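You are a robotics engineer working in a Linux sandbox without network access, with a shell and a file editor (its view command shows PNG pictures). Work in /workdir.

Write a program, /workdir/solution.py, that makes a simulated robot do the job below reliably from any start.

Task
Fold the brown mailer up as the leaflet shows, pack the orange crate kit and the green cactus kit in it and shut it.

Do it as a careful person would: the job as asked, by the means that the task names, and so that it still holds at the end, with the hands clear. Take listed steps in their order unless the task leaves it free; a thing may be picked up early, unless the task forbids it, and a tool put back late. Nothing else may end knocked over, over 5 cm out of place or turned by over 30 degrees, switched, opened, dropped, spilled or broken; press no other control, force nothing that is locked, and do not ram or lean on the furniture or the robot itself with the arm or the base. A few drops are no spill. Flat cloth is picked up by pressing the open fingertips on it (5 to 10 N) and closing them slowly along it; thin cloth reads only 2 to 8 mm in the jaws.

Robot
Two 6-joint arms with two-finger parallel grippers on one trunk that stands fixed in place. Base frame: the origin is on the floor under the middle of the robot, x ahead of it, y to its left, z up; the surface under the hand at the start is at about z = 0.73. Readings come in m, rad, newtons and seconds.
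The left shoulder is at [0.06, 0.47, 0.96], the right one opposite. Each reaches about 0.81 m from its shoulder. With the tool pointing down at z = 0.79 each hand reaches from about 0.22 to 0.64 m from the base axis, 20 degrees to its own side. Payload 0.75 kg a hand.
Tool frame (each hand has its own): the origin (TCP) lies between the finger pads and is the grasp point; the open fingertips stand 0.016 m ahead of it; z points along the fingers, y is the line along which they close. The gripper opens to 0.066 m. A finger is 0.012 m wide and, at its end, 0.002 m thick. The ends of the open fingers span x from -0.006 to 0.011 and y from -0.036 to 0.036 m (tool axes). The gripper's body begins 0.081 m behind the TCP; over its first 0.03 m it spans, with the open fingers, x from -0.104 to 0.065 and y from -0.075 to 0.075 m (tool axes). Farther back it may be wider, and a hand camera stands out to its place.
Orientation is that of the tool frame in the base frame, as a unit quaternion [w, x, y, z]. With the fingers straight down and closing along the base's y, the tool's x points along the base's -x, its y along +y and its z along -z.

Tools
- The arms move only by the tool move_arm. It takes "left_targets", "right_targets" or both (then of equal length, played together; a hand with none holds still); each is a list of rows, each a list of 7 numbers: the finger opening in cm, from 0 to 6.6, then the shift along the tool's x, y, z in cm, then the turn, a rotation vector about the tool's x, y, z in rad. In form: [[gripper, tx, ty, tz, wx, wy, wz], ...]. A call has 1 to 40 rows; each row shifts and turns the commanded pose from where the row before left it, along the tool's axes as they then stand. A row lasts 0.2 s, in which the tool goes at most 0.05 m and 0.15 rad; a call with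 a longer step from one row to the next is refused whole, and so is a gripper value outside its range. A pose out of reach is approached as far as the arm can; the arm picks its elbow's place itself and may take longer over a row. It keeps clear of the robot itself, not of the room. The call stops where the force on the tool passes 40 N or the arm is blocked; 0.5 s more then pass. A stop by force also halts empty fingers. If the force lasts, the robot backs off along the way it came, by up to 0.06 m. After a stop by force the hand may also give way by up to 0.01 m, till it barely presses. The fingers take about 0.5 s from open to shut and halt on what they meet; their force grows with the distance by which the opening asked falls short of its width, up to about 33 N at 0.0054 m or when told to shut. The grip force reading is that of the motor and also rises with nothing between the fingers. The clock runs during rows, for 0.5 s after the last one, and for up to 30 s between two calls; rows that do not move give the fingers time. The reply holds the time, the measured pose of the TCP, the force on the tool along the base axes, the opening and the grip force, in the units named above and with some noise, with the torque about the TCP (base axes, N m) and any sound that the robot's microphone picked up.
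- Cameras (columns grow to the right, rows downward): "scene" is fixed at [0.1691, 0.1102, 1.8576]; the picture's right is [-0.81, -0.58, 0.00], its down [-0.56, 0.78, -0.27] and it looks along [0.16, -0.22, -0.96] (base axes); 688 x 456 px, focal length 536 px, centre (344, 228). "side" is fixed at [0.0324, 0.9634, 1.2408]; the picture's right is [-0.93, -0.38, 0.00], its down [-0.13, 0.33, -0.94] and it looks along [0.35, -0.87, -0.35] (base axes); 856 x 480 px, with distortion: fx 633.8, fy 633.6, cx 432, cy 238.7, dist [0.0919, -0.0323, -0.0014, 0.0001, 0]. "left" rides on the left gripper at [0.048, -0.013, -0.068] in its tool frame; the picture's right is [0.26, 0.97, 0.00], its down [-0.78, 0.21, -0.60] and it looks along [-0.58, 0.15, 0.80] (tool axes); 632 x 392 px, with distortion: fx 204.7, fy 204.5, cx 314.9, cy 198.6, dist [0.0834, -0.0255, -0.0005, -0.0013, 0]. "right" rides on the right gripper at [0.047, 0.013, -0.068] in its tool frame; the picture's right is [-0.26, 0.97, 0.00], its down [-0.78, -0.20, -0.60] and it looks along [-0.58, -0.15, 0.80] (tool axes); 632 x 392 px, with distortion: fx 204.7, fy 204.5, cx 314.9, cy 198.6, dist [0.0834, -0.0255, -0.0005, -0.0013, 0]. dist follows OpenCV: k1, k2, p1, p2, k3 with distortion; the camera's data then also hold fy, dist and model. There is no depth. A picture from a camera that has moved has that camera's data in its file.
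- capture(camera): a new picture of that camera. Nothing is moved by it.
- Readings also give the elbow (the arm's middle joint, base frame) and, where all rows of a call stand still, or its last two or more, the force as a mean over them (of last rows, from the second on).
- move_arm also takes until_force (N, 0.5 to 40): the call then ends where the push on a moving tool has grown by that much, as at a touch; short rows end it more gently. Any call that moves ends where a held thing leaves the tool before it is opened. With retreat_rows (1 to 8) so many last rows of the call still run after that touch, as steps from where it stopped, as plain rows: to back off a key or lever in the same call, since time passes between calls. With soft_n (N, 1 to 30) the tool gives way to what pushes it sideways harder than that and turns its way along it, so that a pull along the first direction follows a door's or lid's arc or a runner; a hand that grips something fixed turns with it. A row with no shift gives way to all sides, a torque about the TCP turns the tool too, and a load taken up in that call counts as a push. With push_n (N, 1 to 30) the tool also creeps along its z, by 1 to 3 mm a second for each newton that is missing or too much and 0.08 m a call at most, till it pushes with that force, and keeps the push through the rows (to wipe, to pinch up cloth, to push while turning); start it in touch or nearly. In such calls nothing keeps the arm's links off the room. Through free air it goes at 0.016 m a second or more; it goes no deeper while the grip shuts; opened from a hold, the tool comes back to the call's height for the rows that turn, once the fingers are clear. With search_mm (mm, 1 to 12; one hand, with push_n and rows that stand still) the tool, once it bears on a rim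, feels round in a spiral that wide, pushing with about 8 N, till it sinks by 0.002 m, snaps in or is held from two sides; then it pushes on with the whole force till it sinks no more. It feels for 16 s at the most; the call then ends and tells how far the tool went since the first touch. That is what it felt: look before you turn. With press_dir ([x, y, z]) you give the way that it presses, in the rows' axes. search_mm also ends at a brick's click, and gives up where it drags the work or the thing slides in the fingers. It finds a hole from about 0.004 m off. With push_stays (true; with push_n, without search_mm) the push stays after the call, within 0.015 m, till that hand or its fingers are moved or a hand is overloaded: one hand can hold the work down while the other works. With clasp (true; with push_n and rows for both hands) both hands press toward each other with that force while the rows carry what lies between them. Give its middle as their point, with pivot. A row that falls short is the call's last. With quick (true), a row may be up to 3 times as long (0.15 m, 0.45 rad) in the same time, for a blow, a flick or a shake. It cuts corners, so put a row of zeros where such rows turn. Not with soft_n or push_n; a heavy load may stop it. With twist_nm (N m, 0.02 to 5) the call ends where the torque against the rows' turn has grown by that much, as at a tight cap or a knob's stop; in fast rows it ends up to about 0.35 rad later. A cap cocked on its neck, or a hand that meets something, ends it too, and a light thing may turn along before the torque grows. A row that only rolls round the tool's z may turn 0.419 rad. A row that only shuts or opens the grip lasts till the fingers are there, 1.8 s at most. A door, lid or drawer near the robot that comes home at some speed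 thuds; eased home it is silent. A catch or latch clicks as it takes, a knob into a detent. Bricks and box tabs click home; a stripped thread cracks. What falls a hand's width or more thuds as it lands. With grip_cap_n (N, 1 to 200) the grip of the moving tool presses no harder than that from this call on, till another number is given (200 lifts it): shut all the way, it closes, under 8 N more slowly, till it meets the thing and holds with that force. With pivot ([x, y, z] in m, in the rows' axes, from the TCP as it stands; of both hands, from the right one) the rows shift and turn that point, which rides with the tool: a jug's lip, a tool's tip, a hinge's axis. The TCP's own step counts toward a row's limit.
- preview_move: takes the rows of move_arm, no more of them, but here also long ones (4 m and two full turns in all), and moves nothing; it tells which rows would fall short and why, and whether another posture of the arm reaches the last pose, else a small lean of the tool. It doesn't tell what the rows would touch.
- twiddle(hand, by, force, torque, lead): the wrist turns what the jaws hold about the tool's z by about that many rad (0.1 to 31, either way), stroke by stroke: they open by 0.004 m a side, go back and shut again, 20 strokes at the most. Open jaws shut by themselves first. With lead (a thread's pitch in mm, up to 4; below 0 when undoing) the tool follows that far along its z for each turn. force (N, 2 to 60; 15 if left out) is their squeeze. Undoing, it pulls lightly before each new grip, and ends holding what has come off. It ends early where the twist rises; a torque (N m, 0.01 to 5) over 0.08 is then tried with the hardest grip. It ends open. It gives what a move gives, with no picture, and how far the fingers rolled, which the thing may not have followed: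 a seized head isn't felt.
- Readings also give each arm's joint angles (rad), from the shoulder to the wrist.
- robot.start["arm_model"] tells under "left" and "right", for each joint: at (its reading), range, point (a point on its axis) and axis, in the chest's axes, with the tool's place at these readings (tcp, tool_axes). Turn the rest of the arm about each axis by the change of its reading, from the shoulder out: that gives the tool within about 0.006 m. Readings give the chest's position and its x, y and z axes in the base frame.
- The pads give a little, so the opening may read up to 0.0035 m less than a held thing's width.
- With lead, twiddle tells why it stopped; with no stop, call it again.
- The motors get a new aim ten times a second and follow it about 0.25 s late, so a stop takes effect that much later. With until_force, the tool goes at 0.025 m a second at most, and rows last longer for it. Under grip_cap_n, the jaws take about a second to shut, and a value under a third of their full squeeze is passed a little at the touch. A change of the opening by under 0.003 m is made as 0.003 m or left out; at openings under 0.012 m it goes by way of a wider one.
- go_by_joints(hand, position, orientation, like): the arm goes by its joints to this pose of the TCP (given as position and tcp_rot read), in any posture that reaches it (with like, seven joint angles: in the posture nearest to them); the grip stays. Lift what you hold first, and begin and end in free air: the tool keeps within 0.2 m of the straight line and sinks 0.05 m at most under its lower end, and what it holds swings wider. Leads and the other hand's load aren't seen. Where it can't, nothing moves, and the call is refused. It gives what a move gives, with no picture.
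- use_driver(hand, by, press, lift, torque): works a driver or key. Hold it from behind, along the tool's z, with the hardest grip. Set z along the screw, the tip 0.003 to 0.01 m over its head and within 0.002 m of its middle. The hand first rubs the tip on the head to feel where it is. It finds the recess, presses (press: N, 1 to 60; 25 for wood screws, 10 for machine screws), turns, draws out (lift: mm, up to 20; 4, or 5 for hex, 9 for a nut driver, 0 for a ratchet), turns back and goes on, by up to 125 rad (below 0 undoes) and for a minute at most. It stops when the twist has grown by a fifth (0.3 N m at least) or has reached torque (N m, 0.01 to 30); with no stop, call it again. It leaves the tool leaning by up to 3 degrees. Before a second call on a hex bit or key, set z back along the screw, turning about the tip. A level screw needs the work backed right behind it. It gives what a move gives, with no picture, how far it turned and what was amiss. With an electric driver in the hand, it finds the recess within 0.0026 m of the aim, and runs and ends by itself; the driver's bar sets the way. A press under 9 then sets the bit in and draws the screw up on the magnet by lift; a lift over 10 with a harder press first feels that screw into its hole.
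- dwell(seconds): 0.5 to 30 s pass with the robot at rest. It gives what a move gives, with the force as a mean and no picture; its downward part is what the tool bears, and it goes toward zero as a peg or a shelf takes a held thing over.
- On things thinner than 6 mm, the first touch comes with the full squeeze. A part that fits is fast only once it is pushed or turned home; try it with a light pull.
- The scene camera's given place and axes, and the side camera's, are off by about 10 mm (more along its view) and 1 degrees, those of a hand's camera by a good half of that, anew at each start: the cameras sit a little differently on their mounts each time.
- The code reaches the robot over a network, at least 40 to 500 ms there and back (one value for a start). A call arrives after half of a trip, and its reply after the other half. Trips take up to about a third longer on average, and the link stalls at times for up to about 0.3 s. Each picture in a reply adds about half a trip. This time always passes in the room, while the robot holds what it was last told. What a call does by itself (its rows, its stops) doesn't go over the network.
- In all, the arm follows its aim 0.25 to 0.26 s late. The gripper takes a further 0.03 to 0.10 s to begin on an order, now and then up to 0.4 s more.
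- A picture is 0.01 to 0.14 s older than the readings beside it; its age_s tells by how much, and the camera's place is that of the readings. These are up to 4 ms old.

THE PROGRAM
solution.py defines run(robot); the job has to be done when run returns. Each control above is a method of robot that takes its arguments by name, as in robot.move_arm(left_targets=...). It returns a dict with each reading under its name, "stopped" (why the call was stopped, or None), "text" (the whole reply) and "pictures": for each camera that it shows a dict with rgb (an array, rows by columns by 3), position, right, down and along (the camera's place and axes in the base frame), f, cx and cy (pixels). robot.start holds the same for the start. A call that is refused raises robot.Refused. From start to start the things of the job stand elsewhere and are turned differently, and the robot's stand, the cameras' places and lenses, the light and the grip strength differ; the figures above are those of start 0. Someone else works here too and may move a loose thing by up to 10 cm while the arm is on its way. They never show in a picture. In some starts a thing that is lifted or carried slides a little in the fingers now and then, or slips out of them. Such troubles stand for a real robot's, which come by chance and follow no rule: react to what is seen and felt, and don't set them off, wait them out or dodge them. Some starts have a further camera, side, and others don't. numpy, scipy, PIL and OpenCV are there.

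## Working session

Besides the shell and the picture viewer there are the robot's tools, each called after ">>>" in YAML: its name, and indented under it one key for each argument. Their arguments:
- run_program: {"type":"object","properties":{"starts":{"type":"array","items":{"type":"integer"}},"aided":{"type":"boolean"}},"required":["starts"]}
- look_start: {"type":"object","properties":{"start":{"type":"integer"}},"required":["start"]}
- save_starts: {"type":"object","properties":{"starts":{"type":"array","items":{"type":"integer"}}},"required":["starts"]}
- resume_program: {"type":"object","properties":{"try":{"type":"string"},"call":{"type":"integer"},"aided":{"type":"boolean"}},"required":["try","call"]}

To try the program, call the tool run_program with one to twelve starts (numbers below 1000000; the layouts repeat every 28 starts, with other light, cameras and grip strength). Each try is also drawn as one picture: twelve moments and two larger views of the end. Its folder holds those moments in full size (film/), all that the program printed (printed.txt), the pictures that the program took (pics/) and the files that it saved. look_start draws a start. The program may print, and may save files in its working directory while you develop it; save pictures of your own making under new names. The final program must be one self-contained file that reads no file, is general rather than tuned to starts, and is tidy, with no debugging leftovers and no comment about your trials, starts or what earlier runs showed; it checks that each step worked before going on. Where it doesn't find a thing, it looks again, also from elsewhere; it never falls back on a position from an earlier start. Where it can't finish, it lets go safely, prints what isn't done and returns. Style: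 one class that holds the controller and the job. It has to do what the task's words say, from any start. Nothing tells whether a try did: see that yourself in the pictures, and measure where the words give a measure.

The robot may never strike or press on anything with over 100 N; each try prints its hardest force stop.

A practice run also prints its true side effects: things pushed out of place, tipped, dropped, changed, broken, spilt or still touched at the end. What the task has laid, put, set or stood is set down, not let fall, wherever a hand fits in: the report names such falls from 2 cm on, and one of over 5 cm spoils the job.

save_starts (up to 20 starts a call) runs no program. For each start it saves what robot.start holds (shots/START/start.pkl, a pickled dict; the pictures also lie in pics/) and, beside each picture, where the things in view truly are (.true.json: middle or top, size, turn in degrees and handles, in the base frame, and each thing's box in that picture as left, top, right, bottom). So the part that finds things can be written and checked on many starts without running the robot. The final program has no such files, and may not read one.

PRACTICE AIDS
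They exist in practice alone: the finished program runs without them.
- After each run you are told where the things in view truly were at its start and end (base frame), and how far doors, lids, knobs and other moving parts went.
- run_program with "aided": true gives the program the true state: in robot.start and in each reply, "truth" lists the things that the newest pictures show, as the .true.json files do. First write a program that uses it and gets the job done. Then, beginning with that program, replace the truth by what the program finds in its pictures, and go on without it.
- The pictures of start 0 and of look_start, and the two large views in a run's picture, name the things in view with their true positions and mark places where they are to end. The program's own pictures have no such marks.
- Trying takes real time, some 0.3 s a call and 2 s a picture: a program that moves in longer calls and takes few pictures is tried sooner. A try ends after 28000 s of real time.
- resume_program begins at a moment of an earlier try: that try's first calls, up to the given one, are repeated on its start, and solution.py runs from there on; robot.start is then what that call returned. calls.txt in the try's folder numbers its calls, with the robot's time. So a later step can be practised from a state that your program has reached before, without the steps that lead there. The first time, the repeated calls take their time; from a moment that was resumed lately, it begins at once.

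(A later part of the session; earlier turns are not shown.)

```bash
cd /workdir; cat dev/dbg.py dev/exp5.py dev/exp6.py dev/exp8.py dev/exp9.py
```

```text
import pickle,os,glob,time
from core import *
import core
np.set_printoptions(precision=1,suppress=True,linewidth=170)
class Spy:
    def __init__(s,robot,dev): s._r=robot; s._d=dev; s.start=robot.start; s.Refused=robot.Refused
    def __getattr__(s,n):
        f=getattr(s._r,n)
        def g(**k):
            r=f(**k); s._d.spy(n,k,r); return r
        return g
def start_no(): return int(os.getcwd().split('start')[-1].split('_')[0])
class Dev(Packer):
    def __init__(s,robot):
        s.out=open('log.txt','w'); s.truth={}; s.seen={}; s.log=[]; s.pics={}; s.ncall=0; s.tagname=''
        s.spy('start',{},robot.start); Packer.__init__(s,Spy(robot,s))
    def p(s,*a): print(*a,file=s.out,flush=True)
    def spy(s,n,k,r):
        if n!='start': s.ncall+=1
        if 'truth' in r:
            s.seen={t['name'].replace('brown mailer ',''):t for t in r['truth']}; s.truth.update(s.seen)
        if r.get('stopped'): s.p('   STOPPED',r['stopped'][:110])
        for l in r.get('text','').split('\n'):
            if any(w in l for w in('sound','heard','short','click','reach')): s.p('   TEXT',l[:200])
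        if n=='capture':
            c=k['camera']; p=r['pictures'][c]; name=f'{len(s.pics):02d}{s.tagname}_{c}'
            s.pics[name]=dict(p,truth=r.get('truth'),alltruth=dict(s.truth),joints={h:s.joints[h].copy() for h in HANDS},state=s.state.copy(),spread=s.spread.copy(),fold=dict(s.fold),tcp={h:s.read_tcp(h) for h in HANDS},gaps={h:s.readings[h+'_finger_gap'] for h in HANDS},shoulder=s.shoulder)
            cv2.imwrite(f'p_{name}.png',p['rgb'][:,:,::-1])
        else: s.log.append({a:b for a,b in r.items() if a not in('pictures','text','arm_model')})
    def pic(s,c,tag=''):
        s.tagname=tag; p=s.robot.capture(camera=c)['pictures'][c]; s.tagname=''; return p
    def save(s): pickle.dump((s.log,s.pics),open('log.pkl','wb'))
    def angles(s):
        return ' '.join(f"{''.join(w[0] for w in n.split()) if ' ' in n else n}={t['now']:.0f}" for n,t in sorted(s.seen.items()) if 'now' in t and abs(t['now'])>.5)
    def true_box(s):
        t=s.truth['brown mailer']; return pose([*t['centre'][:2],.73],turn(2,t['yaw']))
    def q(s,tag=''):
        m=s.truth.get('brown mailer',{}); s.p(f"{s.ncall} {s.readings['clock']:.0f}s",tag,'|',*m.get('centre',[]),m.get('yaw'),m.get('tilt'),s.angles())
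    def err(s,h):
        T=s.tip(h);G=s.goal[h][0]; return f"{h[0]} e{(T-G)[:3,3]*1000} r{np.degrees(rotvec(T[:3,:3]@G[:3,:3].T))} F{np.array(s.readings[h+'_ft_force'])}"
    SKIP=('robot','out','log','pics','readings','truth','seen')
    def mark(s,name):
        pickle.dump({k:v for k,v in s.__dict__.items() if k not in s.SKIP}|{'truth':s.truth},open(f'ck_{name}.pkl','wb')); s.p(f'CHECKPOINT {name} call {s.ncall} clock {s.readings["clock"]}')
    def load(s,run,name):
        f=glob.glob(f'/workdir/runs/{run}*/ck_{name}.pkl'); assert len(f)==1,f
        t=s.truth; s.__dict__.update(pickle.load(open(f[0],'rb'))); s.truth.update(t); s.note(s.readings)
def lean(az,el,roll=0):
    """tool pointing toward azimuth az, el below level; roll 0: hand camera underneath/behind, rail level"""
    return turn(2,az)@turn(1,90+el)@turn(2,roll)
def _probe(s,tag): s.q(tag); s.p('     ',s.err('left'),'|',s.err('right'))
Dev.probe=_probe
def _dwell(s,t): s.note(s.robot.dwell(seconds=t))
Dev.dwell=_dwell
def _sync(s,reset=False):
    """stand-in for a look: moves the estimate by what the box has truly moved"""
    m=s.truth['brown mailer']; t=np.array([*m['centre'][:2],rad(m['yaw'])])
    if reset: s.gauge=s.state[-3:]-t; s.gauge[2]=0
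    else: s.state[-3:]=t+s.gauge
Dev.sync=_sync
LONG={'front':'front wall','back':'back wall','lid':'lid','tuck':'tuck flap'}
for h in HANDS: LONG.update({f'{h} outer':f'{h} outer wall',f'{h} top':f'{h} wall top',f'{h} inner':f'{h} inner wall',f'{h} wing':f'{h} lid wing',f'{h} front ear':f'{h} front ear',f'{h} back ear':f'{h} back ear'})
def _readfold(s,*names):
    for n in names or LONG:
        if LONG[n] in s.truth: s.fold[n]=s.truth[LONG[n]]['now']
Dev.readfold=_readfold
from core import *
from exp1 import calibrate,relook,VIEWS
from exp2 import steps,pinch_wing
from exp3 import PUSH
P=dict(wall=25,ear=4,inner=12,outer=12,grip=15,eartop=152,s=38)
def start(d,x=.338,y=-.045):
    d.fly(left=d.spot('left',(100,0,100)),right=d.spot('right',(170,0,100)))
    d.hold('left',d.spot('left',(20,45,3),185,68,80)); d.q('held')
    d.drag('left',np.r_[x-d.state[-3],y-d.state[-2],0]); d.q('dragged'); d.lift('left',by=25)
def lift_lid(d,top=98):
    d.hold('left',d.spot('left',(40,170,3),150,57,60))
    d.fly(gap=OPEN,right=d.spot('right',(135,120,70),180,79,90)); relook(d,'right'); d.sync(True)
    d.pry('right','left',d.swinger('right','wing',183,90),55.5,80); d.q('released'); d.fold['right wing']=36
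    wk=pinch_wing(d,6)
    d.lift('left',by=30); d.hold('left',d.spot('left',(55,-20,3),175,58,0))
    def at(a):
        p=d.on('right','wing',(76.5+22,180,1.5),{'back':a,'wing':90}); return d.spot('right',p,90,84-.62*a,0),0
    steps(d,[at(a) for a in np.linspace(0,top,11)[1:]],10); d.dwell(4); steps(d,[at(a) for a in np.linspace(top,45,6)[1:]],5)
    d.move(right=(at(45)[0],.03),rest=2); d.fold.update({'back':42,'right wing':52})
    d.move(right=[(at(45)[0]@pose(mm(0,0,-60)),.05)]); d.q('left it'); d.pic('right'); d.sync()
    d.drag('left',np.r_[.378-d.state[-3],-.05-d.state[-2],0]); d.q('dragged'); d.sync(); d.lift('left',by=40); d.mark('lid')
def lever(d,h,name,place,roll,reach,top=38,grip=15,down=26):
    _,point,axis,_=PANELS[own('right',name)]; out=np.array([-axis[1],axis[0],0])
    az=np.degrees(np.arctan2(-out[1],-out[0]))
    key=lambda r,z,sl:d.swinger(h,name,place,roll,sl)(r,0,z)[0]
    F=[0,0,-down]; G=lambda:f"g{d.readings[h+'_finger_gap']*1000:.1f} f{d.readings[h+'_grasp_force']} "+d.err(h)
    d.fly(gap=OPEN,**{h:key(reach+9,20,81)}); d.move(speed=.04,**{h:[key(reach+9,-1.5,81),key(reach-9,-1.5,81)]}); d.q('edge '+G())
    pad=d.tip(h); across=pad[:3,1]*np.sign(pad[:3,1]@d.toward(h,out)); o=pad[:3,3]+across*.033; o[2]=TABLE
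    def at(a):
        R=d.spot(h,(0,0,0),az,87.4+a,roll)[:3,:3]; ac=R[:,1]*np.sign(R[:,1]@d.toward(h,out))
        return pose(o-ac*.033 if a<0 else o-d.toward(h,out)*.0655+[0,0,.003]+ac*.0325,R)
    d.move(**{h:[(at(-5),OPEN,np.multiply(F,.5)),(at(-2),OPEN,F),(at(0),OPEN,F)]}); d.q('down '+G())
    d.move(rest=2,grip=9,**{h:(at(0),.054,F)}); d.q("squeezed "+G())
    d.move(rest=1,grip=grip,**{h:(at(1.5),.054,F)}); d.q("1.5 "+G())
    for A in((4,7),(10,14),(20,26),(32,top)):
        d.move(**{h:[(at(a),.054,F) for a in A]}); d.q(f"a{A[-1]} "+G())
    d.dwell(4); d.move(**{h:[(at(a),.054,F) for a in (30,22)]}); d.move(grip=200,rest=2,**{h:[(at(20),OPEN,F)]}); d.q('opened')
    d.move(speed=.1,**{h:[at(20),shifted(at(8),d.toward(h,out*.008)+[0,0,.03])]}); d.q('left it')
def lever_front(d):
    d.fly(gap=OPEN,left=d.spot('left',(170,-20,110),180,80,0),right=[d.spot('right',(130,0,130),180,85,0),d.spot('right',(60,-80,80),90,85,-90)])
    d.sync(); d.pic('right'); lever(d,'right','front',45,-90,63.5,grip=P['grip']); d.fold['front']=20; d.fly(right=d.spot('right',(110,-70,100),90,85,-90)); d.pic('right'); d.mark('pried')
def back(d,top=150):
    d.sync(); d.readfold('back'); b=d.fold['back']
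    def at(a,x=48,off=3):
        r,az,sl,roll=[np.interp(a,PUSH[:,0],c) for c in PUSH.T[1:]]
        push=np.interp(a,[b,90,115,130],[0,2,2.5,5])
        return d.spot('right',d.on('right','back',(x,56.5+r,-off),{'back':a,'lid':0}),az,sl,roll),0,push*d.toward('right',turn(0,a)[:,2])
    d.fly(gap=0,right=[d.spot('right',(150,0,120),190,60,60),d.spot('right',(170,80,110),190,30,40),at(b-10,160)[0]])
    d.fly(gap=0,left=d.spot('left',(30,-35,80),90,65,-90)); d.hold('left',d.spot('left',(0,-30,3),90,58,-90),18); d.pic('left'); d.pic('right')
    d.move(speed=.1,right=[at(b-10)[0]]); d.q('in'); d.fold.update(back=0)
    steps(d,[at(a) for a in np.linspace(b,top,13)],13); d.dwell(P['wall']); d.q('top '+d.err('left'))
    steps(d,[at(a)[0] for a in np.linspace(top,72,8)[1:]],8,speed=.1); d.move(right=at(72,160)[0])
    d.fold.update({'back':88,'lid':-15}); d.q('out'); d.pic('left'); d.pic('right'); d.lift('left',by=70); d.mark('back')
def sweeper(d,h,name,place,roll,reach,depth=12):
    def at(a,gap=OPEN,slope=79,off=0,depth=depth):
        key=d.swinger(h,name,place,roll,slope)
        if a>=slope: return key(reach-depth,a-np.degrees(off/(reach-depth)),gap=gap)
        T,g,f=key(reach,a,gap=gap); ac=T[:3,1]*np.sign(T[2,1]); T=shifted(T,T[:3,2]*depth/1000-ac*off/1000)
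        low=TABLE+.001-(T[:3,3]-ac*gap/2)[2]
        return shifted(T,[0,0,max(low,0)]),g,f
    return at
def front(d,top=146):
    d.sync(); d.readfold('back','lid','front'); f=d.fold['front']
    d.fly(left=d.spot('left',(55,-95,80),90,79,-90),right=[d.spot('right',(180,40,110),190,40,50),d.spot('right',(100,20,90),180,55,80)])
    d.hold('right',d.spot('right',(70,22,3),178,56,83))
    at=sweeper(d,'left','front',55,-90,63.5)
    d.move(speed=.1,left=[at(f,off=9,depth=-25),at(f,off=9)]); d.q('under'); d.fold['front']=0
    steps(d,[at(a,gap=np.interp(a,[40,90],[OPEN,.025])) for a in np.linspace(f,top,16)],4,hand='left'); d.dwell(P['wall']); d.q('top')
    d.move(speed=.1,left=[at(a,.025) for a in np.linspace(top,75,6)[1:]]+[at(75,.025,depth=-25)]); d.q('back'); d.fold['front']=88
    d.fly(left=d.spot('left',(130,-70,130),90,79,-90)); d.lift('right',by=75); d.pic('left'); d.pic('right'); d.pic('scene'); d.q(); d.mark('front')
def ear(d,h,name,holder):
    o=HANDS[h=='left']; s=1 if name=='back ear' else -1; d.sync(); top=P['eartop']
    az1,sl1,roll=(125,67,0) if s>0 else (215,57,120)
    def at(a,z=0,r=42):
        az=np.interp(a,[90,165],[180,az1]); sl=np.interp(a,[30,90,165],[60,66,sl1])
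        return shifted(d.spot(h,d.on(h,name,(85+r,s*73,-3),{name:a,'back':90,'front':90}),az,sl,roll+az-180),mm(0,0,z))
    d.fly(gap=0,**{h:[d.spot(h,(150,0,100),180,65,roll)],o:d.spot(o,(holder[0]+20,holder[1],100),*holder[2:])})
    d.hold(o,d.spot(o,(*holder[:2],3),*holder[2:]))
    d.fly(**{h:[shifted(at(-32,45,50),d.toward(h,mm(30,0,0))),at(-32,0,50)]}); d.fold[own(h,name)]=-90
    steps(d,[at(a) for a in np.linspace(-15,top,12)],6,hand=h); d.dwell(P['ear']); d.q('top')
    d.move(speed=.1,**{h:[at(a) for a in np.linspace(top,72,6)[1:]]}); d.fold[own(h,name)]=88
    d.fly(**{h:shifted(at(72,80),d.toward(h,mm(30,0,0)))}); d.q('done'); d.pic(h); d.lift(o,by=80); d.pic(o)
def ears(d):
    ear(d,'right','back ear',(58,-10,180,60,180)); ear(d,'right','front ear',(58,-10,180,60,180)); d.mark('ears1')
    ear(d,'left','back ear',(38,-14,180,72,180)); ear(d,'left','front ear',(38,-14,180,72,180)); d.pic('scene'); d.mark('ears')
def side(d,h,holder=(34,-10,180,79,180)):
    o=HANDS[h=='left']; d.sync()
    d.fly(gap=OPEN,**{h:d.spot(h,(190,0,110),180,79,90),o:d.spot(o,(holder[0]+5,holder[1],100),*holder[2:])})
    d.hold(o,d.spot(o,(*holder[:2],3),*holder[2:])); d.pic(h)
    d.pry(h,o,d.swinger(h,'inner',0,90),62,66,10); d.q('released')
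    at0=sweeper(d,h,'inner',0,90,62,14); at=lambda a,**k:at0(a,np.interp(a,[40,100,150],[OPEN,.034,.024]),np.interp(a,[90,150],[79,65]),**k)
    d.move(speed=.1,**{h:[at(25,off=10,depth=-10),at(25,off=10)]})
    steps(d,[at(a) for a in np.linspace(28,158,14)],7,hand=h); d.dwell(P['inner']); d.q('top')
    d.move(speed=.12,**{h:[at(a) for a in (130,110,90,75)]}); d.fly(gap=OPEN,**{h:d.spot(h,(150,0,78),180,79,90)}); d.q('L'); d.fold[own(h,'inner')]=95; d.pic(h)
    from exp4 import swing
    at=swing(d,h,o,'outer',0,90,71.5,90,[(35,71.5,79,66),(65,60,79,66),(88,60,65,66)],n=8); d.dwell(P['outer']); d.q('top'); d.pic(h)
    d.move(speed=.12,**{h:[at(a,0) for a in (70,55,45)]}); d.q('down')
    d.fly(**{h:[d.spot(h,(130,0,115),180,70,90)]}); d.q('clear'); d.fold[own(h,'outer')]=55; d.pic(h); d.mark(h+'L')
def jaws(d,h,outer,inner,y=0):
    """tips at these (x,z)"""
    v=np.subtract(inner,outer); sl=90-np.degrees(np.arctan2(v[1],-v[0])); m=np.add(inner,outer)/2
    return d.spot(h,(m[0],y,m[1]),180,sl,90)@pose(rotation=turn(1,np.interp(sl,[55,80],[0,-15]))),norm(v)/1000
def roll(d,h):
    s=P['s']
    def tips(a,rel,u):
        e=lambda t:np.array([np.cos(rad(t)),np.sin(rad(t))]); c=np.array([88,1.5])
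        return c+u*e(a)+1.5*e(a-90),c+70*e(a)+s*e(a+rel)+1.5*e(a+rel-90)
    def at(a,rel,u): return jaws(d,h,*tips(a,rel,u))
    T,g=at(55,98,58); d.fly(gap=g,**{h:[d.spot(h,(170,0,115),180,50,90),T@pose(mm(0,0,-35))]})
    d.fold[own(h,'outer')]=0
    steps(d,[(T,g),at(72,100,52),at(89,105,46),at(89.5,120,42),at(90,135,38),at(90,150,34),at(90,162,32),jaws(d,h,(89.5,31),(79,31))],1,hand=h,tag='roll',rest=1); d.pic(h)
    T=jaws(d,h,(89.5,31),(80.5,31))[0]
    d.move(rest=3,**{h:(T,.0)}); d.q(f"squeezed {d.readings[h+'_finger_gap']} "+d.err(h))
    for f in (10,20): d.move(rest=2,**{h:(T,0,[0,0,-f])}); d.q(f'down {f} '+d.err(h))
    d.dwell(8); d.q('dwelt'); d.mark(h+'squeezed')
    d.move(**{h:T}); d.move(rest=2,**{h:(T,.04)}); d.q('opened'); d.fly(**{h:shifted(T,mm(0,0,80))}); d.q('up'); d.pic(h); d.pic('scene'); d.mark(h+'done')
def A(d): start(d); lift_lid(d); lever_front(d); back(d); front(d); ears(d); side(d,'right'); roll(d,'right')
from core import *
from exp1 import calibrate,relook,VIEWS
from exp2 import steps,pinch_wing
from exp3 import PUSH
from exp4 import swing
from exp5 import start,lift_lid,sweeper,jaws
import exp5
P=dict(eartop=158,s=38,down=19)
def need(d,name,least):
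    d.readfold(name)
    if not hasattr(d,'snaps') and d.fold.get(name,0)<least: d.p('FAILED',name,d.fold.get(name)); raise RuntimeError(name)
def hold2(d,h,frame,gap=.04,force=18):
    d.fly(gap=gap,**{h:shifted(frame,mm(0,0,25))}); d.move(speed=.06,**{h:[frame,(frame,gap,[0,0,-force])]})
def lever(d,h,name,place,roll,reach,tops=(26,36,36),grip=15,down=19):
    _,point,axis,_=PANELS[own('right',name)]; out=np.array([-axis[1],axis[0],0]); O=d.toward(h,out)
    az=np.degrees(np.arctan2(-out[1],-out[0]))
    key=lambda r,z,sl:d.swinger(h,name,place,roll,sl)(r,0,z)[0]
    F=[0,0,-down]; G=lambda:f"g{d.readings[h+'_finger_gap']*1000:.1f} f{d.readings[h+'_grasp_force']} "+d.err(h)
    d.fly(gap=OPEN,**{h:key(reach+9,20,81)}); d.move(speed=.04,**{h:[key(reach+9,-1.5,81),key(reach-9,-1.5,81)]}); d.q('edge '+G())
    pad=d.tip(h); o=pad[:3,3]+pad[:3,1]*np.sign(pad[:3,1]@O)*.033; o[2]=TABLE
    def at(a,gap=.065):
        R=d.spot(h,(0,0,0),az,87.4+a,roll)[:3,:3]; ac=R[:,1]*np.sign(R[:,1]@O)
        return pose(o-ac*.033 if a<0 else o-O*.0655+[0,0,.003]+ac*gap/2,R)
    d.move(**{h:[(at(-5),OPEN,np.multiply(F,.5)),(at(-2),OPEN,F),(at(0),OPEN,F)]})
    for top in tops:
        d.move(grip=9,**{h:(at(0),.044,F)}); d.q("squeezed "+G()); g=d.readings[h+'_finger_gap']
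        d.move(grip=grip,spin=.5,rest=2,**{h:[(at(a,g),.044,F) for a in np.linspace(1.5,top,7)]}); d.q(f"a{top} "+G())
        d.move(spin=.6,**{h:[(at(top-14,g),.044,F),(at(top-20),OPEN,F),(at(0),OPEN,F)]}); d.q('opened '+G())
    d.move(grip=200,speed=.1,**{h:[at(0),shifted(at(0),O*.008+[0,0,.05])]}); d.q('left it')
< truncated lines 212-239 >
...'back ear' else -1; d.sync(); top=P['eartop']
    def at(a,r=40,out=0,z=0):
        p=d.on(h,name,(85+r,s*(56.5+36),-3),{name:a})
        return shifted(d.spot(h,p,180+s*np.interp(a,[0,90,150],[8,-5,-8]),26,25),d.toward(h,mm(out,0,z)))
    d.fly(gap=0,**{h:[at(-28,38,55,25),at(-28,38)]}); d.fold[own(h,name)]=-90
    steps(d,[at(a) for a in np.linspace(-10,top,12)],6,hand=h); d.dwell(2); d.q('top')
    d.move(speed=.12,**{h:[at(a) for a in np.linspace(top,72,5)[1:]]+[at(72,40,70,25)]}); d.fold[own(h,name)]=88; d.q('done'); d.pic(h); need(d,own(h,name),70)
def ears(d,h,holder):
    o=HANDS[h=='left']; d.sync(); d.readfold('back','lid','front')
    d.fly(**{h:[d.spot(h,(160,0,110),180,60,60),d.spot(h,(190,30,75),180,26,25)],o:d.spot(o,(holder[0]+20,holder[1],100),*holder[2:])})
    hold2(d,o,d.spot(o,(*holder[:2],3),*holder[2:])); d.pic(h); d.pic(o)
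    ear(d,h,'back ear'); ear(d,h,'front ear'); d.lift(o,by=85); d.pic(o); d.pic('scene'); d.mark(h+'ears')
def side(d,h,holder=(36,-8,180,76,180)):
    o=HANDS[h=='left']; d.sync()
    d.fly(gap=OPEN,**{h:d.spot(h,(190,0,110),180,79,90),o:d.spot(o,(holder[0]+5,holder[1],100),*holder[2:])})
    hold2(d,o,d.spot(o,(*holder[:2],3),*holder[2:])); d.pic(h)
    d.pry(h,o,d.swinger(h,'inner',0,90),62,78,10); d.q('released'); need(d,own(h,'inner'),18)
    at0=sweeper(d,h,'inner',0,90,62,14); at=lambda a,**k:at0(a,np.interp(a,[40,100,150],[OPEN,.034,.024]),np.interp(a,[90,150],[79,65]),**k)
    d.move(speed=.1,**{h:[at(25,off=10,depth=-10),at(25,off=10)]})
    steps(d,[at(a) for a in np.linspace(28,160,14)],14,hand=h); d.dwell(2); d.q('top')
    d.move(speed=.12,**{h:[at(a) for a in (130,110,90,75)]}); d.fly(gap=OPEN,**{h:d.spot(h,(150,0,78),180,79,90)}); d.q('L'); d.fold[own(h,'inner')]=88; d.pic(h)
    at=swing(d,h,o,'outer',0,90,71.5,92,[(35,71.5,79,66),(65,60,79,66),(88,60,65,66)],n=16); d.dwell(4); d.q('top'); d.pic(h)
    d.move(speed=.12,**{h:[at(a,0) for a in (70,55,42)]})
    d.fly(**{h:[d.spot(h,(140,0,115),180,70,90)]}); d.q('clear'); d.fold[own(h,'outer')]=50; d.pic(h); need(d,own(h,'outer'),40); d.mark(h+'L')
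def roll(d,h):
    s=P['s']; d.sync()
    def tips(a,rel,u):
        e=lambda t:np.array([np.cos(rad(t)),np.sin(rad(t))]); c=np.array([88,1.5])
        return c+u*e(a)+1.5*e(a-90),c+70*e(a)+s*e(a+rel)+1.5*e(a+rel-90)
    def at(a,rel,u): return jaws(d,h,*tips(a,rel,u))
    T,g=jaws(d,h,(131,35),(102,76)); d.fly(gap=g,**{h:[d.spot(h,(175,0,110),180,45,90),T@pose(mm(0,0,-40))]})
    d.fold[own(h,'outer')]=0
    steps(d,[(T,g),jaws(d,h,(112,47),(80,76)),jaws(d,h,(89.5,48),(52,74)),at(90,105,46),at(90,120,42),at(90,135,38),at(90,150,34),at(90,162,32),jaws(d,h,(89.5,31),(79,31))],1,hand=h,tag='roll',rest=1); d.pic(h)
    T=jaws(d,h,(89.5,31),(80.5,31))[0]
    d.move(rest=3,**{h:(T,.0)}); d.q(f"squeezed {d.readings[h+'_finger_gap']} "+d.err(h)); d.mark(h+'squeezed')
    for f in (10,20): d.move(rest=2,**{h:(T,0,[0,0,-f])}); d.q(f'down {f} '+d.err(h))
    d.pic(h); d.pic(HANDS[h=='left'])
def B(d): lever_front(d); back(d); front(d); ears(d,'right',(55,-10,180,62,180)); side(d,'right'); roll(d,'right')
def repush(d,top=97):
    d.sync(); d.readfold('back','front'); b=d.fold['back']
    def at(a,x=55,off=3):
        r,az,sl,roll=[np.interp(a,PUSH[:,0],c) for c in PUSH.T[1:]]
        return d.spot('right',d.on('right','back',(x,56.5+58,-off),{'back':a,'lid':0}),az,max(sl,22),roll)
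    d.fly(gap=0,right=[d.spot('right',(180,30,115),190,50,60),d.spot('right',(180,100,80),190,26,30),at(b-18,160)])
    d.move(speed=.1,right=[at(b-18)])
    steps(d,[at(a) for a in np.linspace(b,top,5)],5); d.dwell(3); d.q('top')
    steps(d,[at(a) for a in (85,70,60)]+[at(60,170)],8,speed=.1)
    def ft(a,x=55): return d.spot('right',d.on('right','front',(x,-56.5-52,-3),{'front':a}),165,45,90)
    d.fly(right=[d.spot('right',(180,30,115),185,45,60),d.spot('right',(150,-95,110),170,45,90),ft(50)])
    steps(d,[ft(a) for a in np.linspace(65,top,5)],5); d.dwell(3); d.q('top')
    steps(d,[ft(a) for a in (85,70,55)]+[d.spot('right',(150,-95,110),170,45,90)],8,speed=.1); d.readfold('back','front'); d.mark('repushed')
def deep(d,h,y=-12):
    G=lambda:f"g{d.readings[h+'_finger_gap']*1000:.1f} f{d.readings[h+'_grasp_force']} "+d.err(h)
    J=lambda g,z:(d.spot(h,(89.5-g/2,y,z),180,90,90)@pose(rotation=turn(1,-15)),g/1000)
    d.move(speed=.05,**{h:[J(30,45),J(36,30),J(36,14)]}); d.q('deep '+G())
    d.move(speed=.05,rest=2,**{h:[J(g,14) for g in (30,24,18)]}); d.q('18 '+G())
    d.move(speed=.05,rest=4,**{h:[J(12,14),(J(10,14)[0],0)]}); d.q('shut '+G())
    d.dwell(3); d.q('dwelt '+G()); d.mark(h+'deep')
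    for f in (10,20): d.move(rest=2,**{h:(J(10,14)[0],0,[0,0,-f])}); d.q(f'down {f} '+G())
    d.pic(h); d.move(**{h:J(10,14)[0]})
    d.move(speed=.05,rest=3,**{h:[J(g,14) for g in (16,22,30)]}); d.q('opened '+G()); d.pic(h)
def dragtest(d,h,y=-12):
    G=lambda:f"g{d.readings[h+'_finger_gap']*1000:.1f} f{d.readings[h+'_grasp_force']} "+d.err(h)
    J=lambda g,z,sl=90:(d.spot(h,(89.5-g/2,y,z),180,sl,90)@pose(rotation=turn(1,-15)),g/1000)
    for N in (9,13):
        d.move(speed=.08,grip=200,**{h:[J(22,14),J(22,30)]}); d.move(rest=2,**{h:(J(10,30)[0],0)}); d.q('shut '+G())
        d.move(rest=1,grip=N,**{h:(J(10,30)[0],0)}); d.q(f'cap{N} '+G())
        for f in (12,20,26,32):
            ok=d.move(rest=2,**{h:(J(10,30)[0],0,[0,0,-f])}); d.q(f'down {f} '+G())
            if not ok or 'click' in d.heard: break
        d.dwell(3); d.q('dwelt '+G()); d.move(**{h:(J(10,20)[0],0)})
        if 'click' in d.heard: break
    d.move(speed=.05,grip=200,rest=3,**{h:[J(g,14) for g in (16,22,30)]}); d.q('opened '+G()); d.pic(h)
def square(d,h,top=98,f=5):
    d.sync(); d.readfold('back','front')
    def at(a,x=55,off=3,push=0):
        return d.spot(h,d.on(h,'back',(x,56.5+56,-off),{'back':a,'lid':0}),203,28,24),0,d.toward(h,[0,-push,0])
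    d.fly(gap=0,**{h:[d.spot(h,(150,30,115),190,55,70),d.spot(h,(180,110,80),195,26,30),at(62,160)[0]]})
    d.move(speed=.1,**{h:[at(62)]})
    steps(d,[at(78),at(86,push=f/2),at(90,push=f),at(90,push=f*1.5)],1,hand=h,rest=1)
    d.move(speed=.03,**{h:[at(90),at(72)]}); d.move(speed=.15,**{h:[at(60),at(60,170)]}); d.q('left back')
    def ft(a,x=55,push=0): return d.spot(h,d.on(h,'front',(x,-56.5-52,-3),{'front':a}),165,55,90),0,d.toward(h,[0,push,0])
    d.fly(**{h:[d.spot(h,(180,30,115),185,45,60),d.spot(h,(150,-95,110),170,45,90),ft(60)[0]]})
    steps(d,[ft(80),ft(86,push=f/2),ft(90,push=f),ft(90,push=f*1.5)],1,hand=h,rest=1)
    d.move(speed=.03,**{h:[ft(90),ft(72)]}); d.move(speed=.15,**{h:[ft(60),d.spot(h,(150,-95,110),170,45,90)]}); d.q('left front'); d.mark('squared')
def test31(d,h='right',y=-12):
    G=lambda:f"g{d.readings[h+'_finger_gap']*1000:.1f} f{d.readings[h+'_grasp_force']} "+d.err(h)
    J=lambda g,z,sl=90:(d.spot(h,(89.5-g/2,y,z),180,sl,90)@pose(rotation=turn(1,-15)),g/1000)
    d.move(speed=.08,**{h:[J(22,14),J(22,28)]}); d.move(rest=2,**{h:(J(10,28)[0],0)}); d.move(rest=1,grip=12,**{h:(J(10,28)[0],0,[0,0,-15])}); d.q('shut '+G())
    d.lift('left',by=85); square(d,'left')
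    for f in (20,26,32,38):
        ok=d.move(rest=2,**{h:(J(10,28)[0],0,[0,0,-f])}); d.q(f'down {f} '+G())
        if not ok or 'click' in d.heard: break
    d.dwell(3); d.q('dwelt '+G()); d.move(**{h:(J(10,20)[0],0)})
    d.move(speed=.05,grip=200,rest=3,**{h:[J(g,14) for g in (16,22,30)]}); d.q('opened '+G()); d.pic(h)
from exp7 import *
def G(d,h): return f"g{d.readings[h+'_finger_gap']*1000:.1f} f{d.readings[h+'_grasp_force']} "
def stand(d,h,holder=(2,-8,180,64,180),top=100):
    o=HANDS[h=='left']; d.sync()
    d.fly(gap=OPEN,**{h:d.spot(h,(190,0,110),180,79,90),o:d.spot(o,(holder[0]+5,holder[1],100),*holder[2:])})
    hold2(d,o,d.spot(o,(*holder[:2],3),*holder[2:]))
    d.pry(h,o,d.swinger(h,'inner',0,90),62,78,10); d.q('released'); need(d,own(h,'inner'),15)
    at=sweeper(d,h,'inner',0,90,62,14)
    d.move(speed=.1,**{h:[at(25,off=10,depth=-10),at(25,off=10)]})
    steps(d,[at(a) for a in np.linspace(28,top,8)],8,hand=h)
    d.move(speed=.12,**{h:[at(a) for a in (75,50)]+[at(45,depth=-25)]}); d.fold[own(h,'inner')]=52
    d.fly(gap=OPEN,**{h:d.spot(h,(200,-10,75),180,70,90)}); d.q('L'); d.mark(h+'stood')
def K(d,h,phi,t,i,s,slope,gap=None,F=(0,0),y=-20):
    A=chain(phi,t,i,s)
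    if gap is None:
        n=e2(phi-90); gap=(1.5-(A-[88,1.5])@n)/(e2(slope-90)@n)
    m=A+gap/2*e2(slope-90)
    return d.spot(h,(m[0],y,m[1]),180,slope,90)@pose(rotation=turn(1,np.interp(slope,[55,75],[0,-15]))),gap/1000,d.toward(h,[F[0],0,F[1]])
def braced(d,h,keys,n,tag,**k):
    o=HANDS[h=='left']; T,g,F=d.goal[o]; F=F*[0,0,1]
    for j in range(0,len(keys),n):
        rows=d.sampled(h,keys[j:j+n],.08,.6)
        d.move(speed=1,spin=9,**{h:rows,o:[(T,g,F-.8*r[2]*[1,1,0]) for r in rows]},**k); d.q(tag+' '+G(d,h)+d.err(h))
def ridge(d,h):
    d.sync(); k=lambda *a,**kw:K(d,h,*a,**kw)
    T=k(0,0,60,16,46,0)[0]
    d.fly(gap=0,**{h:[d.spot(h,(225,-10,60),180,50,90),shifted(T,d.toward(h,mm(35,0,0)))]}); d.fold[own(h,'inner')]=0
    braced(d,h,[k(0,5,68,15,46,0,(-1,0)),k(0,14,82,15,46,0,(-5,0))]+[k(p,14+p/6,86,16,46-p/9,0,-5.5*e2(p)) for p in (10,20,35,50,65,80)],2,'rise')
    braced(d,h,[k(88,35,88,17,36,22,(0,-7)),k(89,55,70,17,36,None,(0,-12)),k(90,88,38,18,36,None,(0,-18))],1,'ridge',rest=2); d.pic(h); d.mark(h+'ridge')
    braced(d,h,[k(90,88,i,s,sl,None,(0,-f)) for i,s,sl,f in((50,22,50,10),(60,30,60,5),(72,38,72,4),(82,44,83,4),(92,48,90,4))],1,'in',rest=1)
    T,g,F=d.goal[h]; d.move(rest=3,**{h:(T,0,F)}); d.q('shut '+G(d,h)); d.mark(h+'shut')
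    d.move(speed=.05,rest=3,**{h:[(T,g) for g in (.016,.022,.03)]}); d.q('opened '+G(d,h)); d.pic(h); d.mark(h+'opened')
def press(d,h,sl=38):
    d.sync(); k=lambda *a,**kw:K(d,h,*a,**kw); o=HANDS[h=='left']
    T,g,_=k(48,0,86,26,sl,40)
    d.fly(gap=g,**{h:[d.spot(h,(190,-13,110),180,45,90),T@pose(mm(0,0,-35))]}); d.fold[own(h,'outer')]=0
    braced(d,h,[k(48,0,86,26,sl,40),k(60,0,92,26,sl,40),k(75,2,100,25,sl),k(88,4,106,24,sl)],2,'up'); d.mark(h+'up')
    braced(d,h,[k(90,6,118,24,sl,None,(0,-3))]+[k(90,t,128-t,22,sl,None,(0,-f)) for t,f in((12,10),(20,16),(40,20),(70,22),(90,24))],1,'ridge',rest=2); d.pic(h); d.pic(o); d.mark(h+'ridge')
def press2(d,h,sl=27):
    k=lambda *a,**kw:K(d,h,*a,**kw); o=HANDS[h=='left']
    braced(d,h,[k(90,12,126,30,40,None,(0,-12)),k(90,25,125,34,52,None,(0,-14)),k(90,40,122,40,65,None,(0,-12)),k(90,55,118,46,80,None,(0,-6)),k(90,60,120,50,90,None,(0,-3))],1,'in',rest=1)
    T,g,F=d.goal[h]; d.move(rest=3,**{h:(T,0)}); d.q('shut '+G(d,h)); d.mark(h+'shut')
    braced(d,h,[k(90,55,118,46,82),k(90,45,110,36,65),k(90,35,100,24,45),k(90,28,88,16,sl)],2,'out'); d.mark(h+'out')
    braced(d,h,[k(90,t,120-t,16,sl,None,(0,-f)) for t,f in((40,10),(60,16),(80,20),(90,24))],1,'ridge',rest=2); d.pic(h); d.pic(o); d.mark(h+'ridge')
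from exp8 import *
def ear2(d,h,name,top=140):
    s=1 if name=='back ear' else -1; d.sync(); wall=name.split()[0]; d.readfold(wall); b=d.fold[wall]
    def at(a,r=40,out=0,z=0):
        p=d.on(h,name,(85+r,s*(56.5+36),-3),{name:a,wall:np.interp(a,[0,40],[b,85])})
        return shifted(d.spot(h,p,180+s*np.interp(a,[0,90,150],[8,-5,-8]),31,25),d.toward(h,mm(out,0,z)))
    d.fly(gap=0,**{h:[at(-28,38,55,25),at(-28,38)]}); d.fold[own(h,name)]=-90
    steps(d,[at(a) for a in np.linspace(-10,top,12)],6,hand=h)
    d.move(speed=.06,**{h:[at(a) for a in np.linspace(top,60,5)[1:]]}); d.move(**{h:at(60,40,70,25)}); d.fold[own(h,name)]=75; d.q('done'); need(d,own(h,name),50)
def ears2(d,h,holder=(5,-10,180,72,180)):
    o=HANDS[h=='left']; d.sync(); d.readfold('back','lid','front')
    d.fly(**{h:[d.spot(h,(160,0,110),180,60,60),d.spot(h,(190,30,85),180,31,25)],o:d.spot(o,(holder[0]+20,holder[1],120),*holder[2:])})
    hold2(d,o,d.spot(o,(*holder[:2],3),*holder[2:]))
    ear2(d,h,'back ear'); ear2(d,h,'front ear'); d.lift(o,by=95); d.pic(h); d.pic(o); d.mark(h+'ears')
def raise_flap(d,h,holder=(10,-8,180,70,180)):
    o=HANDS[h=='left']; d.sync()
    d.fly(gap=OPEN,**{h:d.spot(h,(190,0,120),180,79,90),o:[d.spot(o,(130,0,130),180,60,90),d.spot(o,(holder[0]+5,holder[1],110),*holder[2:])]})
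    hold2(d,o,d.spot(o,(*holder[:2],3),*holder[2:]))
    d.pry(h,o,d.swinger(h,'inner',0,90),62,78,10); d.q('released'); need(d,own(h,'inner'),12)
    def at(phi,i,s,slope=79):
        A=chain(phi,8,i,62)-(62-s)*e2(max(phi+8+i,slope)); A[1]=max(A[1],2); g=np.interp(phi,[10,60],[66,10]); m=A-g/2*e2(slope-90)
        return d.spot(h,(m[0],-15,m[1]),180,slope,90),g/1000
    d.move(speed=.1,**{h:[shifted(at(0,5,48)[0],d.toward(h,mm(12,0,5))),shifted(at(0,5,48)[0],d.toward(h,mm(8,0,0)))]}); d.fold[own(h,'inner')]=0
    steps(d,[at(*k) for k in ((0,20,48),(10,30,48),(25,35,48),(45,35,48),(65,35,48),(80,35,48),(92,35,48))],3,hand=h,tag='raise',speed=.1)
    d.move(speed=.12,**{h:[at(70,25,48),at(45,20,48),shifted(at(40,20,48)[0],mm(0,0,35))]}); d.q('raised'); d.mark(h+'raised')
def grab(d,h,shift=0,F=12):
    d.sync(); d.readfold('back','front',own(h,'back ear'),own(h,'front ear'))
    def edge(name,L,ch={}): return d.on(h,name,(85+L,(1 if name[0]=='b' else -1)*(56.5+np.interp(L,[28,53],[58.5,44.5])),1.5),ch)
    Ls=np.linspace(20,53,34); P={n:np.array([edge(n,L) for L in Ls]) for n in('back ear','front ear')}
    j={n:np.abs(P[n][:,1]-(shift+s*33)).argmin() for n,s in(('back ear',1),('front ear',-1))}
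    d.p('grab',{n:(Ls[k],P[n][k]) for n,k in j.items()})
    def at(w,z=0):
        a,b=[edge(n,Ls[j[n]],{n.split()[0]:d.fold[n.split()[0]]*(1-w)+92*w,n:d.fold[own(h,n)]*(1-w)+85*w}) for n in P]
        m=(a+b)/2; return d.spot(h,m+[0,0,z],180,84,180),min(OPEN,(a[1]-b[1]-2)/1000)
    d.lift(h,by=90); d.fly(gap=OPEN,**{h:at(0,20)[0]}); d.pic(h)
    K=[(*at(0),[0,0,-4])]+[(*at(w),[0,0,-7]) for w in(.3,.6,1)]; K.append((K[-1][0],K[-1][1]-.004,[0,0,-F]))
    d.move(speed=.04,**{h:at(0)}); d.fold.update(back=90,front=90)
    steps(d,K,1,hand=h,tag='grab',speed=.04,rest=2); d.pic(h); d.mark(h+'grab')
def over(d,h,sl=35):
    d.sync(); k=lambda *a,**kw:K(d,h,*a,**kw); d.readfold(own(h,'outer'),own(h,'inner')); p0=d.fold[own(h,'outer')]; i0=d.fold[own(h,'inner')]
    T,g,_=k(p0,0,i0,14,sl,0)
    d.fly(gap=0,**{h:[d.spot(h,(210,-13,100),180,45,90),shifted(T,d.toward(h,mm(30,0,0)))]}); d.fold[own(h,'outer')]=0;d.fold[own(h,'inner')]=0
    i=i0+10; n=lambda t,f:f*e2(180+t+i)
    steps(d,[k(p0,0,i0,14,sl,0),k(65,3,i0+3,14,sl,0),k(80,5,i0+5,14,sl,0),k(91,8,i0+8,14,sl,0,(-1.5,0))],2,hand=h,tag='up'); d.mark(h+'up')
    steps(d,[k(91,t,i,s,sl,g,n(t,5)) for t,s,g in((20,15,10),(35,17,20),(50,19,None),(70,21,None),(92,23,None))],1,hand=h,tag='top',rest=1); d.pic(h); d.mark(h+'top')
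    steps(d,[k(90,90,i,s,sl,None,(0,-f)) for i,s,sl,f in((50,27,48,4),(60,33,58,4),(72,39,70,4),(82,44,80,4),(87,46,86,4),(92,48,90,4))],1,hand=h,tag='in',rest=1)
    T,g,F=d.goal[h]; d.move(rest=3,**{h:(T,0,F)}); d.q('shut '+G(d,h)); d.mark(h+'shut')
    d.move(speed=.05,rest=3,**{h:[(T,g) for g in (.016,.022,.03)]}); d.q('opened '+G(d,h)); d.pic(h); d.mark(h+'opened')
```

```bash
cd /workdir; cat dev/exp7.py | head -40; sed -n 28,62p dev/exp6.py; ls start0/pics; ls shots/0 shots/0/pics; cat shots/21/pics/000_scene.true.json | head -c 3500
```

```text
from exp6 import *
import exp6
from exp4 import both
def top(d,h,N=7,holder=(36,-8,180,76,180)):
    o=HANDS[h=='left']; d.sync()
    d.fly(gap=OPEN,**{h:d.spot(h,(190,0,110),180,79,90),o:d.spot(o,(holder[0]+5,holder[1],100),*holder[2:])})
    hold2(d,o,d.spot(o,(*holder[:2],3),*holder[2:]))
    key=d.swinger(h,'top',0,90); r=69
    d.fly(gap=OPEN,**{h:key(r+6,0,25)[0]})
    d.move(speed=.04,**{h:[key(r+6,0,-2.5),key(r+1,0,-2.5)]})
    both(d,h,o,[key(r,0,-2,p) for p in np.linspace(0,N,4)[1:]],3,'press')
    both(d,h,o,[key(r,a,0,N) for a in np.linspace(5,62,10)],5,'pry')
    d.move(**{h:[key(r,62),key(r+10,55,4),key(r+16,30,4)],o:(*d.goal[o][:2],[0,0,-18])}); d.q('released'); need(d,own(h,'top'),10)
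    d.fold[own(h,'top')]=0
    at0=sweeper(d,h,'top',0,90,69,14); at=lambda a,**k:at0(a,np.interp(a,[40,100,150],[OPEN,.034,.024]),np.interp(a,[90,150],[79,65]),**k)
    d.move(speed=.1,**{h:[at(18,off=10,depth=-10),at(18,off=10)]})
    steps(d,[(*at(a)[:2],d.toward(h,np.interp(a,[20,30,60,100],[1,3,3,0])*(turn(1,-a)@[-1,0,.3]))) for a in np.linspace(24,168,16)],3,hand=h); d.dwell(2); d.q('top')
    d.move(speed=.12,**{h:[at(a) for a in (130,110)]}); d.move(speed=.02,**{h:[at(a) for a in (90,75)]}); d.fly(gap=OPEN,**{h:d.spot(h,(150,0,85),180,79,90)}); d.q('L'); d.fold[own(h,'top')]=88; d.pic(h); d.mark(h+'top')
def repush(d,top=99):
    d.sync(); d.readfold('back','front'); b=d.fold['back']
    def at(a,x=55,off=3): return d.spot('right',d.on('right','back',(x,56.5+58,-off),{'back':a,'lid':0}),203,24,24)
    d.fly(gap=0,right=[d.spot('right',(180,30,115),190,50,60),d.spot('right',(180,100,80),190,26,30),at(b-18,160)])
    d.move(speed=.1,right=[at(b-18)])
    steps(d,[at(a) for a in np.linspace(b,top,5)]+[(at(top),0,d.toward('right',[0,-3,0]))],6); d.dwell(6); d.q('top')
    d.move(right=at(top)); steps(d,[at(a) for a in (85,72)],8,speed=.006); steps(d,[at(60),at(60,170)],8,speed=.1)
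    def ft(a,x=55): return d.spot('right',d.on('right','front',(x,-56.5-52,-3),{'front':a}),165,45,90)
    d.fly(right=[d.spot('right',(180,30,115),185,45,60),d.spot('right',(150,-95,110),170,45,90),ft(50)])
    steps(d,[ft(a) for a in np.linspace(65,top,5)]+[(ft(top),0,d.toward('right',[0,2,0]))],6); d.dwell(6); d.q('top')
    d.move(right=ft(top)); steps(d,[ft(a) for a in (85,72)],8,speed=.006); steps(d,[ft(55),d.spot('right',(150,-95,110),170,45,90)],8,speed=.1); d.readfold('back','front'); d.mark('repushed')
def e2(a): return np.array([np.cos(rad(a)),np.sin(rad(a))])
def chain(phi,t,i,s):
    return np.array([88,1.5])+63*e2(phi)+7*e2(phi+t)+s*e2(phi+t+i)+1.5*e2(phi+t+i-90)
def Akey(d,h,phi,t,i,s,slope,gap,y=-10):
    th=phi+t+i; face=slope+23
    A=chain(phi,t,i,s) if th>=face else chain(phi,t,i,62)-(62-s)*e2(face)
    A=A+2*e2(slope-90)*(th<190); A[1]=max(A[1],5)
    m=A+gap/2*e2(slope-90)
    return d.spot(h,(m[0],y,m[1]),180,slope,90)@pose(rotation=turn(1,np.interp(slope,[55,75],[0,-15]))),gap/1000
def natural(d,h,holder=(25,-8,180,72,180),re=False):
    o=HANDS[h=='left']; d.sync()
        d.move(spin=.6,**{h:[(at(top-14,g),.044,F),(at(top-20),OPEN,F),(at(0),OPEN,F)]}); d.q('opened '+G())
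    d.move(grip=200,speed=.1,**{h:[at(0),shifted(at(0),O*.008+[0,0,.05])]}); d.q('left it')
def lever_front(d):
    d.fly(gap=OPEN,left=d.spot('left',(170,-20,110),180,80,0),right=[d.spot('right',(130,0,130),180,85,0),d.spot('right',(60,-80,80),90,85,-90)])
    d.sync(); d.pic('right'); lever(d,'right','front',45,-90,63.5); d.fold['front']=28; d.fly(right=d.spot('right',(110,-70,100),90,85,-90)); d.pic('right'); need(d,'front',12); d.mark('pried')
def back(d,top=165):
    d.sync(); d.readfold('back'); b=d.fold['back']
    def at(a,x=48,off=3):
        r,az,sl,roll=[np.interp(a,PUSH[:,0],c) for c in PUSH.T[1:]]
        push=np.interp(a,[b,90,115,130],[0,2,2.5,5])
        return d.spot('right',d.on('right','back',(x,56.5+r,-off),{'back':a,'lid':0}),az,sl,roll),0,push*d.toward('right',turn(0,a)[:,2])
    d.fly(gap=0,right=[d.spot('right',(150,0,120),190,60,60),d.spot('right',(170,80,110),190,30,40),at(b-10,160)[0]])
    d.fly(gap=0,left=d.spot('left',(30,-35,80),90,65,-90)); d.hold('left',d.spot('left',(0,-40,3),90,56,-90),20); d.pic('left'); d.pic('right')
    d.move(speed=.1,right=[at(b-10)[0]]); d.fold.update(back=0)
    steps(d,[at(a) for a in np.linspace(b,top,14)],14); d.dwell(8); d.q('top '+d.err('left'))
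    steps(d,[at(a)[0] for a in np.linspace(top,66,8)[1:]],8,speed=.1); d.move(right=at(66,160)[0])
    d.fold.update({'back':77,'lid':-10}); d.q('out'); d.pic('left'); d.pic('right'); d.lift('left',by=70); need(d,'back',70); d.mark('back')
def front(d,top=155):
    d.sync(); d.readfold('back','lid','front'); f=d.fold['front']
    d.fly(left=d.spot('left',(55,-95,80),90,79,-90),right=[d.spot('right',(180,40,110),190,40,50),d.spot('right',(100,20,90),180,55,80)])
    d.hold('right',d.spot('right',(70,24,3),178,56,83),22)
    at=sweeper(d,'left','front',55,-90,63.5,14)
    d.move(speed=.1,left=[at(f,off=9,depth=-25),at(f,off=9)]); d.fold['front']=0
    def push(a):
        T,g,_=at(a,gap=np.interp(a,[40,90],[OPEN,.025])); return T,g,d.toward('left',np.interp(a,[f,35,90,150],[0,3,3,3])*turn(0,-a)[:,2]+[0,np.interp(a,[f,35,70],[1.5,2,0]),0])
    steps(d,[push(a) for a in np.linspace(f,top,16)],4,hand='left'); d.dwell(8); d.q('top')
    d.move(speed=.1,left=[at(a,.025) for a in np.linspace(top,68,6)[1:]]+[at(68,.025,depth=-25)]); d.fold['front']=77
    d.fly(left=d.spot('left',(130,-70,130),90,79,-90)); d.lift('right',by=75); d.pic('left'); d.pic('right'); d.pic('scene'); d.q(); need(d,'front',65); d.mark('front')
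def ear(d,h,name):
    s=1 if name=='back ear' else -1; d.sync(); top=P['eartop']
    def at(a,r=40,out=0,z=0):
        p=d.on(h,name,(85+r,s*(56.5+36),-3),{name:a})
        return shifted(d.spot(h,p,180+s*np.interp(a,[0,90,150],[8,-5,-8]),26,25),d.toward(h,mm(out,0,z)))
    d.fly(gap=0,**{h:[at(-28,38,55,25),at(-28,38)]}); d.fold[own(h,name)]=-90
    steps(d,[at(a) for a in np.linspace(-10,top,12)],6,hand=h); d.dwell(2); d.q('top')
000_left.json
000_left.png
000_right.json
000_right.png
000_scene.json
000_scene.png
000_side.json
000_side.png
shots/0:
pics
start.pkl

shots/0/pics:
000_left.json
000_left.png
000_left.true.json
000_right.json
000_right.png
000_right.true.json
000_scene.json
000_scene.png
000_scene.true.json
000_side.json
000_side.png
000_side.true.json
{"time_s": 0.0, "things": [{"name": "brown mailer", "centre": [0.297, -0.045, 0.731], "size": [0.176, 0.113, 0.003], "yaw": -93.0, "tilt": 0, "foot_top_z": [0.73, 0.733], "box": [348, 216, 450, 306]}, {"name": "orange crate kit", "centre": [0.491, 0.193, 0.738], "size": [0.085, 0.05, 0.017], "yaw": -96.0, "tilt": 0, "foot_top_z": [0.73, 0.747], "box": [309, 111, 355, 152]}, {"name": "brown mailer inside", "top": [0.301, -0.045, 0.733], "size": [0.132, 0.086], "yaw": -93.0}, {"name": "green cactus kit", "centre": [0.346, 0.296, 0.739], "size": [0.075, 0.045, 0.018], "yaw": -103.0, "tilt": 0, "foot_top_z": [0.73, 0.748], "box": [237, 153, 280, 192]}, {"name": "brown mailer back wall", "centre": [0.385, -0.051, 0.731], "moves": "turns", "axis": [-0.06, -1.0, 0.0], "pivot": [0.353, -0.049, 0.731], "now": -0.0, "shut_open": [90.0, 0.0], "box": [375, 191, 454, 255]}, {"name": "brown mailer left back ear", "centre": [0.39, 0.059, 0.731], "handles": [[0.387, 0.079, 0.731]], "moves": "turns", "axis": [1.0, -0.06, 0.0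], "pivot": [0.391, 0.034, 0.731], "now": 0.0, "shut_open": [90.0, 0.0], "box": [354, 187, 388, 216]}, {"name": "brown mailer lid", "centre": [0.471, -0.056, 0.731], "moves": "turns", "axis": [-0.06, -1.0, 0.0], "pivot": [0.416, -0.052, 0.731], "now": -0.0, "shut_open": [90.0, 0.0], "box": [404, 149, 447, 220]}, {"name": "brown mailer left outer wall", "centre": [0.304, 0.075, 0.731], "moves": "turns", "axis": [1.0, -0.06, 0.0], "pivot": [0.302, 0.043, 0.731], "now": -0.0, "shut_open": [90.0, 0.0], "box": [320, 202, 373, 265]}, {"name": "brown mailer right back ear", "centre": [0.377, -0.16, 0.731], "handles": [[0.372, -0.179, 0.731]], "moves": "turns", "axis": [-1.0, 0.06, 0.0], "pivot": [0.38, -0.135, 0.731], "now": 0.0, "shut_open": [90.0, 0.0], "box": [450, 245, 474, 265]}, {"name": "brown mailer right outer wall", "centre": [0.29, -0.165, 0.731], "moves": "turns", "axis": [-1.0, 0.06, 0.0], "pivot": [0.292, -0.133, 0.731], "now": -0.0, "shut_open": [90.0, 0.0], "box": [426, 256, 479, 321]}, {"name": "brown mailer front wall", "centre": [0.209, -0.04, 0.731], "moves": "turns", "axis": [0.06, 1.0, 0.0], "pivot": [0.24, -0.042, 0.731], "now": 0.0, "shut_open": [90.0, 0.0], "box": [335, 266, 425, 330]}, {"name": "brown mailer left lid wing", "centre": [0.477, 0.044, 0.731], "handles": [[0.49, 0.066, 0.731]], "moves": "turns", "axis": [1.0, -0.06, 0.0], "pivot": [0.474, 0.021, 0.731], "now": 0.0, "shut_open": [90.0, 0.0], "box": [379, 148, 413, 182]}, {"name": "brown mailer left wall top", "centre": [0.306, 0.109, 0.731], "moves": "turns", "axis": [1.0, -0.06, 0.0], "pivot": [0.306, 0.106, 0.731], "now": 0.0, "shut_open": [90.0, 0.0], "box": [319, 203, 345, 249]}, {"name": "brown mailer right lid wing", "centre": [0.465, -0.156, 0.731], "handles": [[0.475, -0.179, 0.731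]], "moves": "turns", "axis": [-1.0, 0.06, 0.0], "pivot": [0.465, -0.132, 0.731], "now": 0.0, "shut_open": [90.0, 0.0]}, {"name": "brown mailer left front ear", "centre": [0.217, 0.07, 0.731], "handles": [[0.222, 0.089, 0.731]], "moves": "turns", "axis": [1.0, -0.06, 0.0], "pivot": [0.213, 0.045, 0.731], "now": -0.0, "shut_open": [90.0, 0.0], "box": [316, 256, 349, 292]}, {"name": "brown mailer right wall top", "centre": [0.288, -0.2, 0.731], "moves": "turns", "axis": [-1.0, 0.06, 0.0], "pivot": [0.288, -0.196, 0.731], "now": 0.0, "shut_open": [90.0, 0.0], "box": [455, 272, 480, 321]}]}
```

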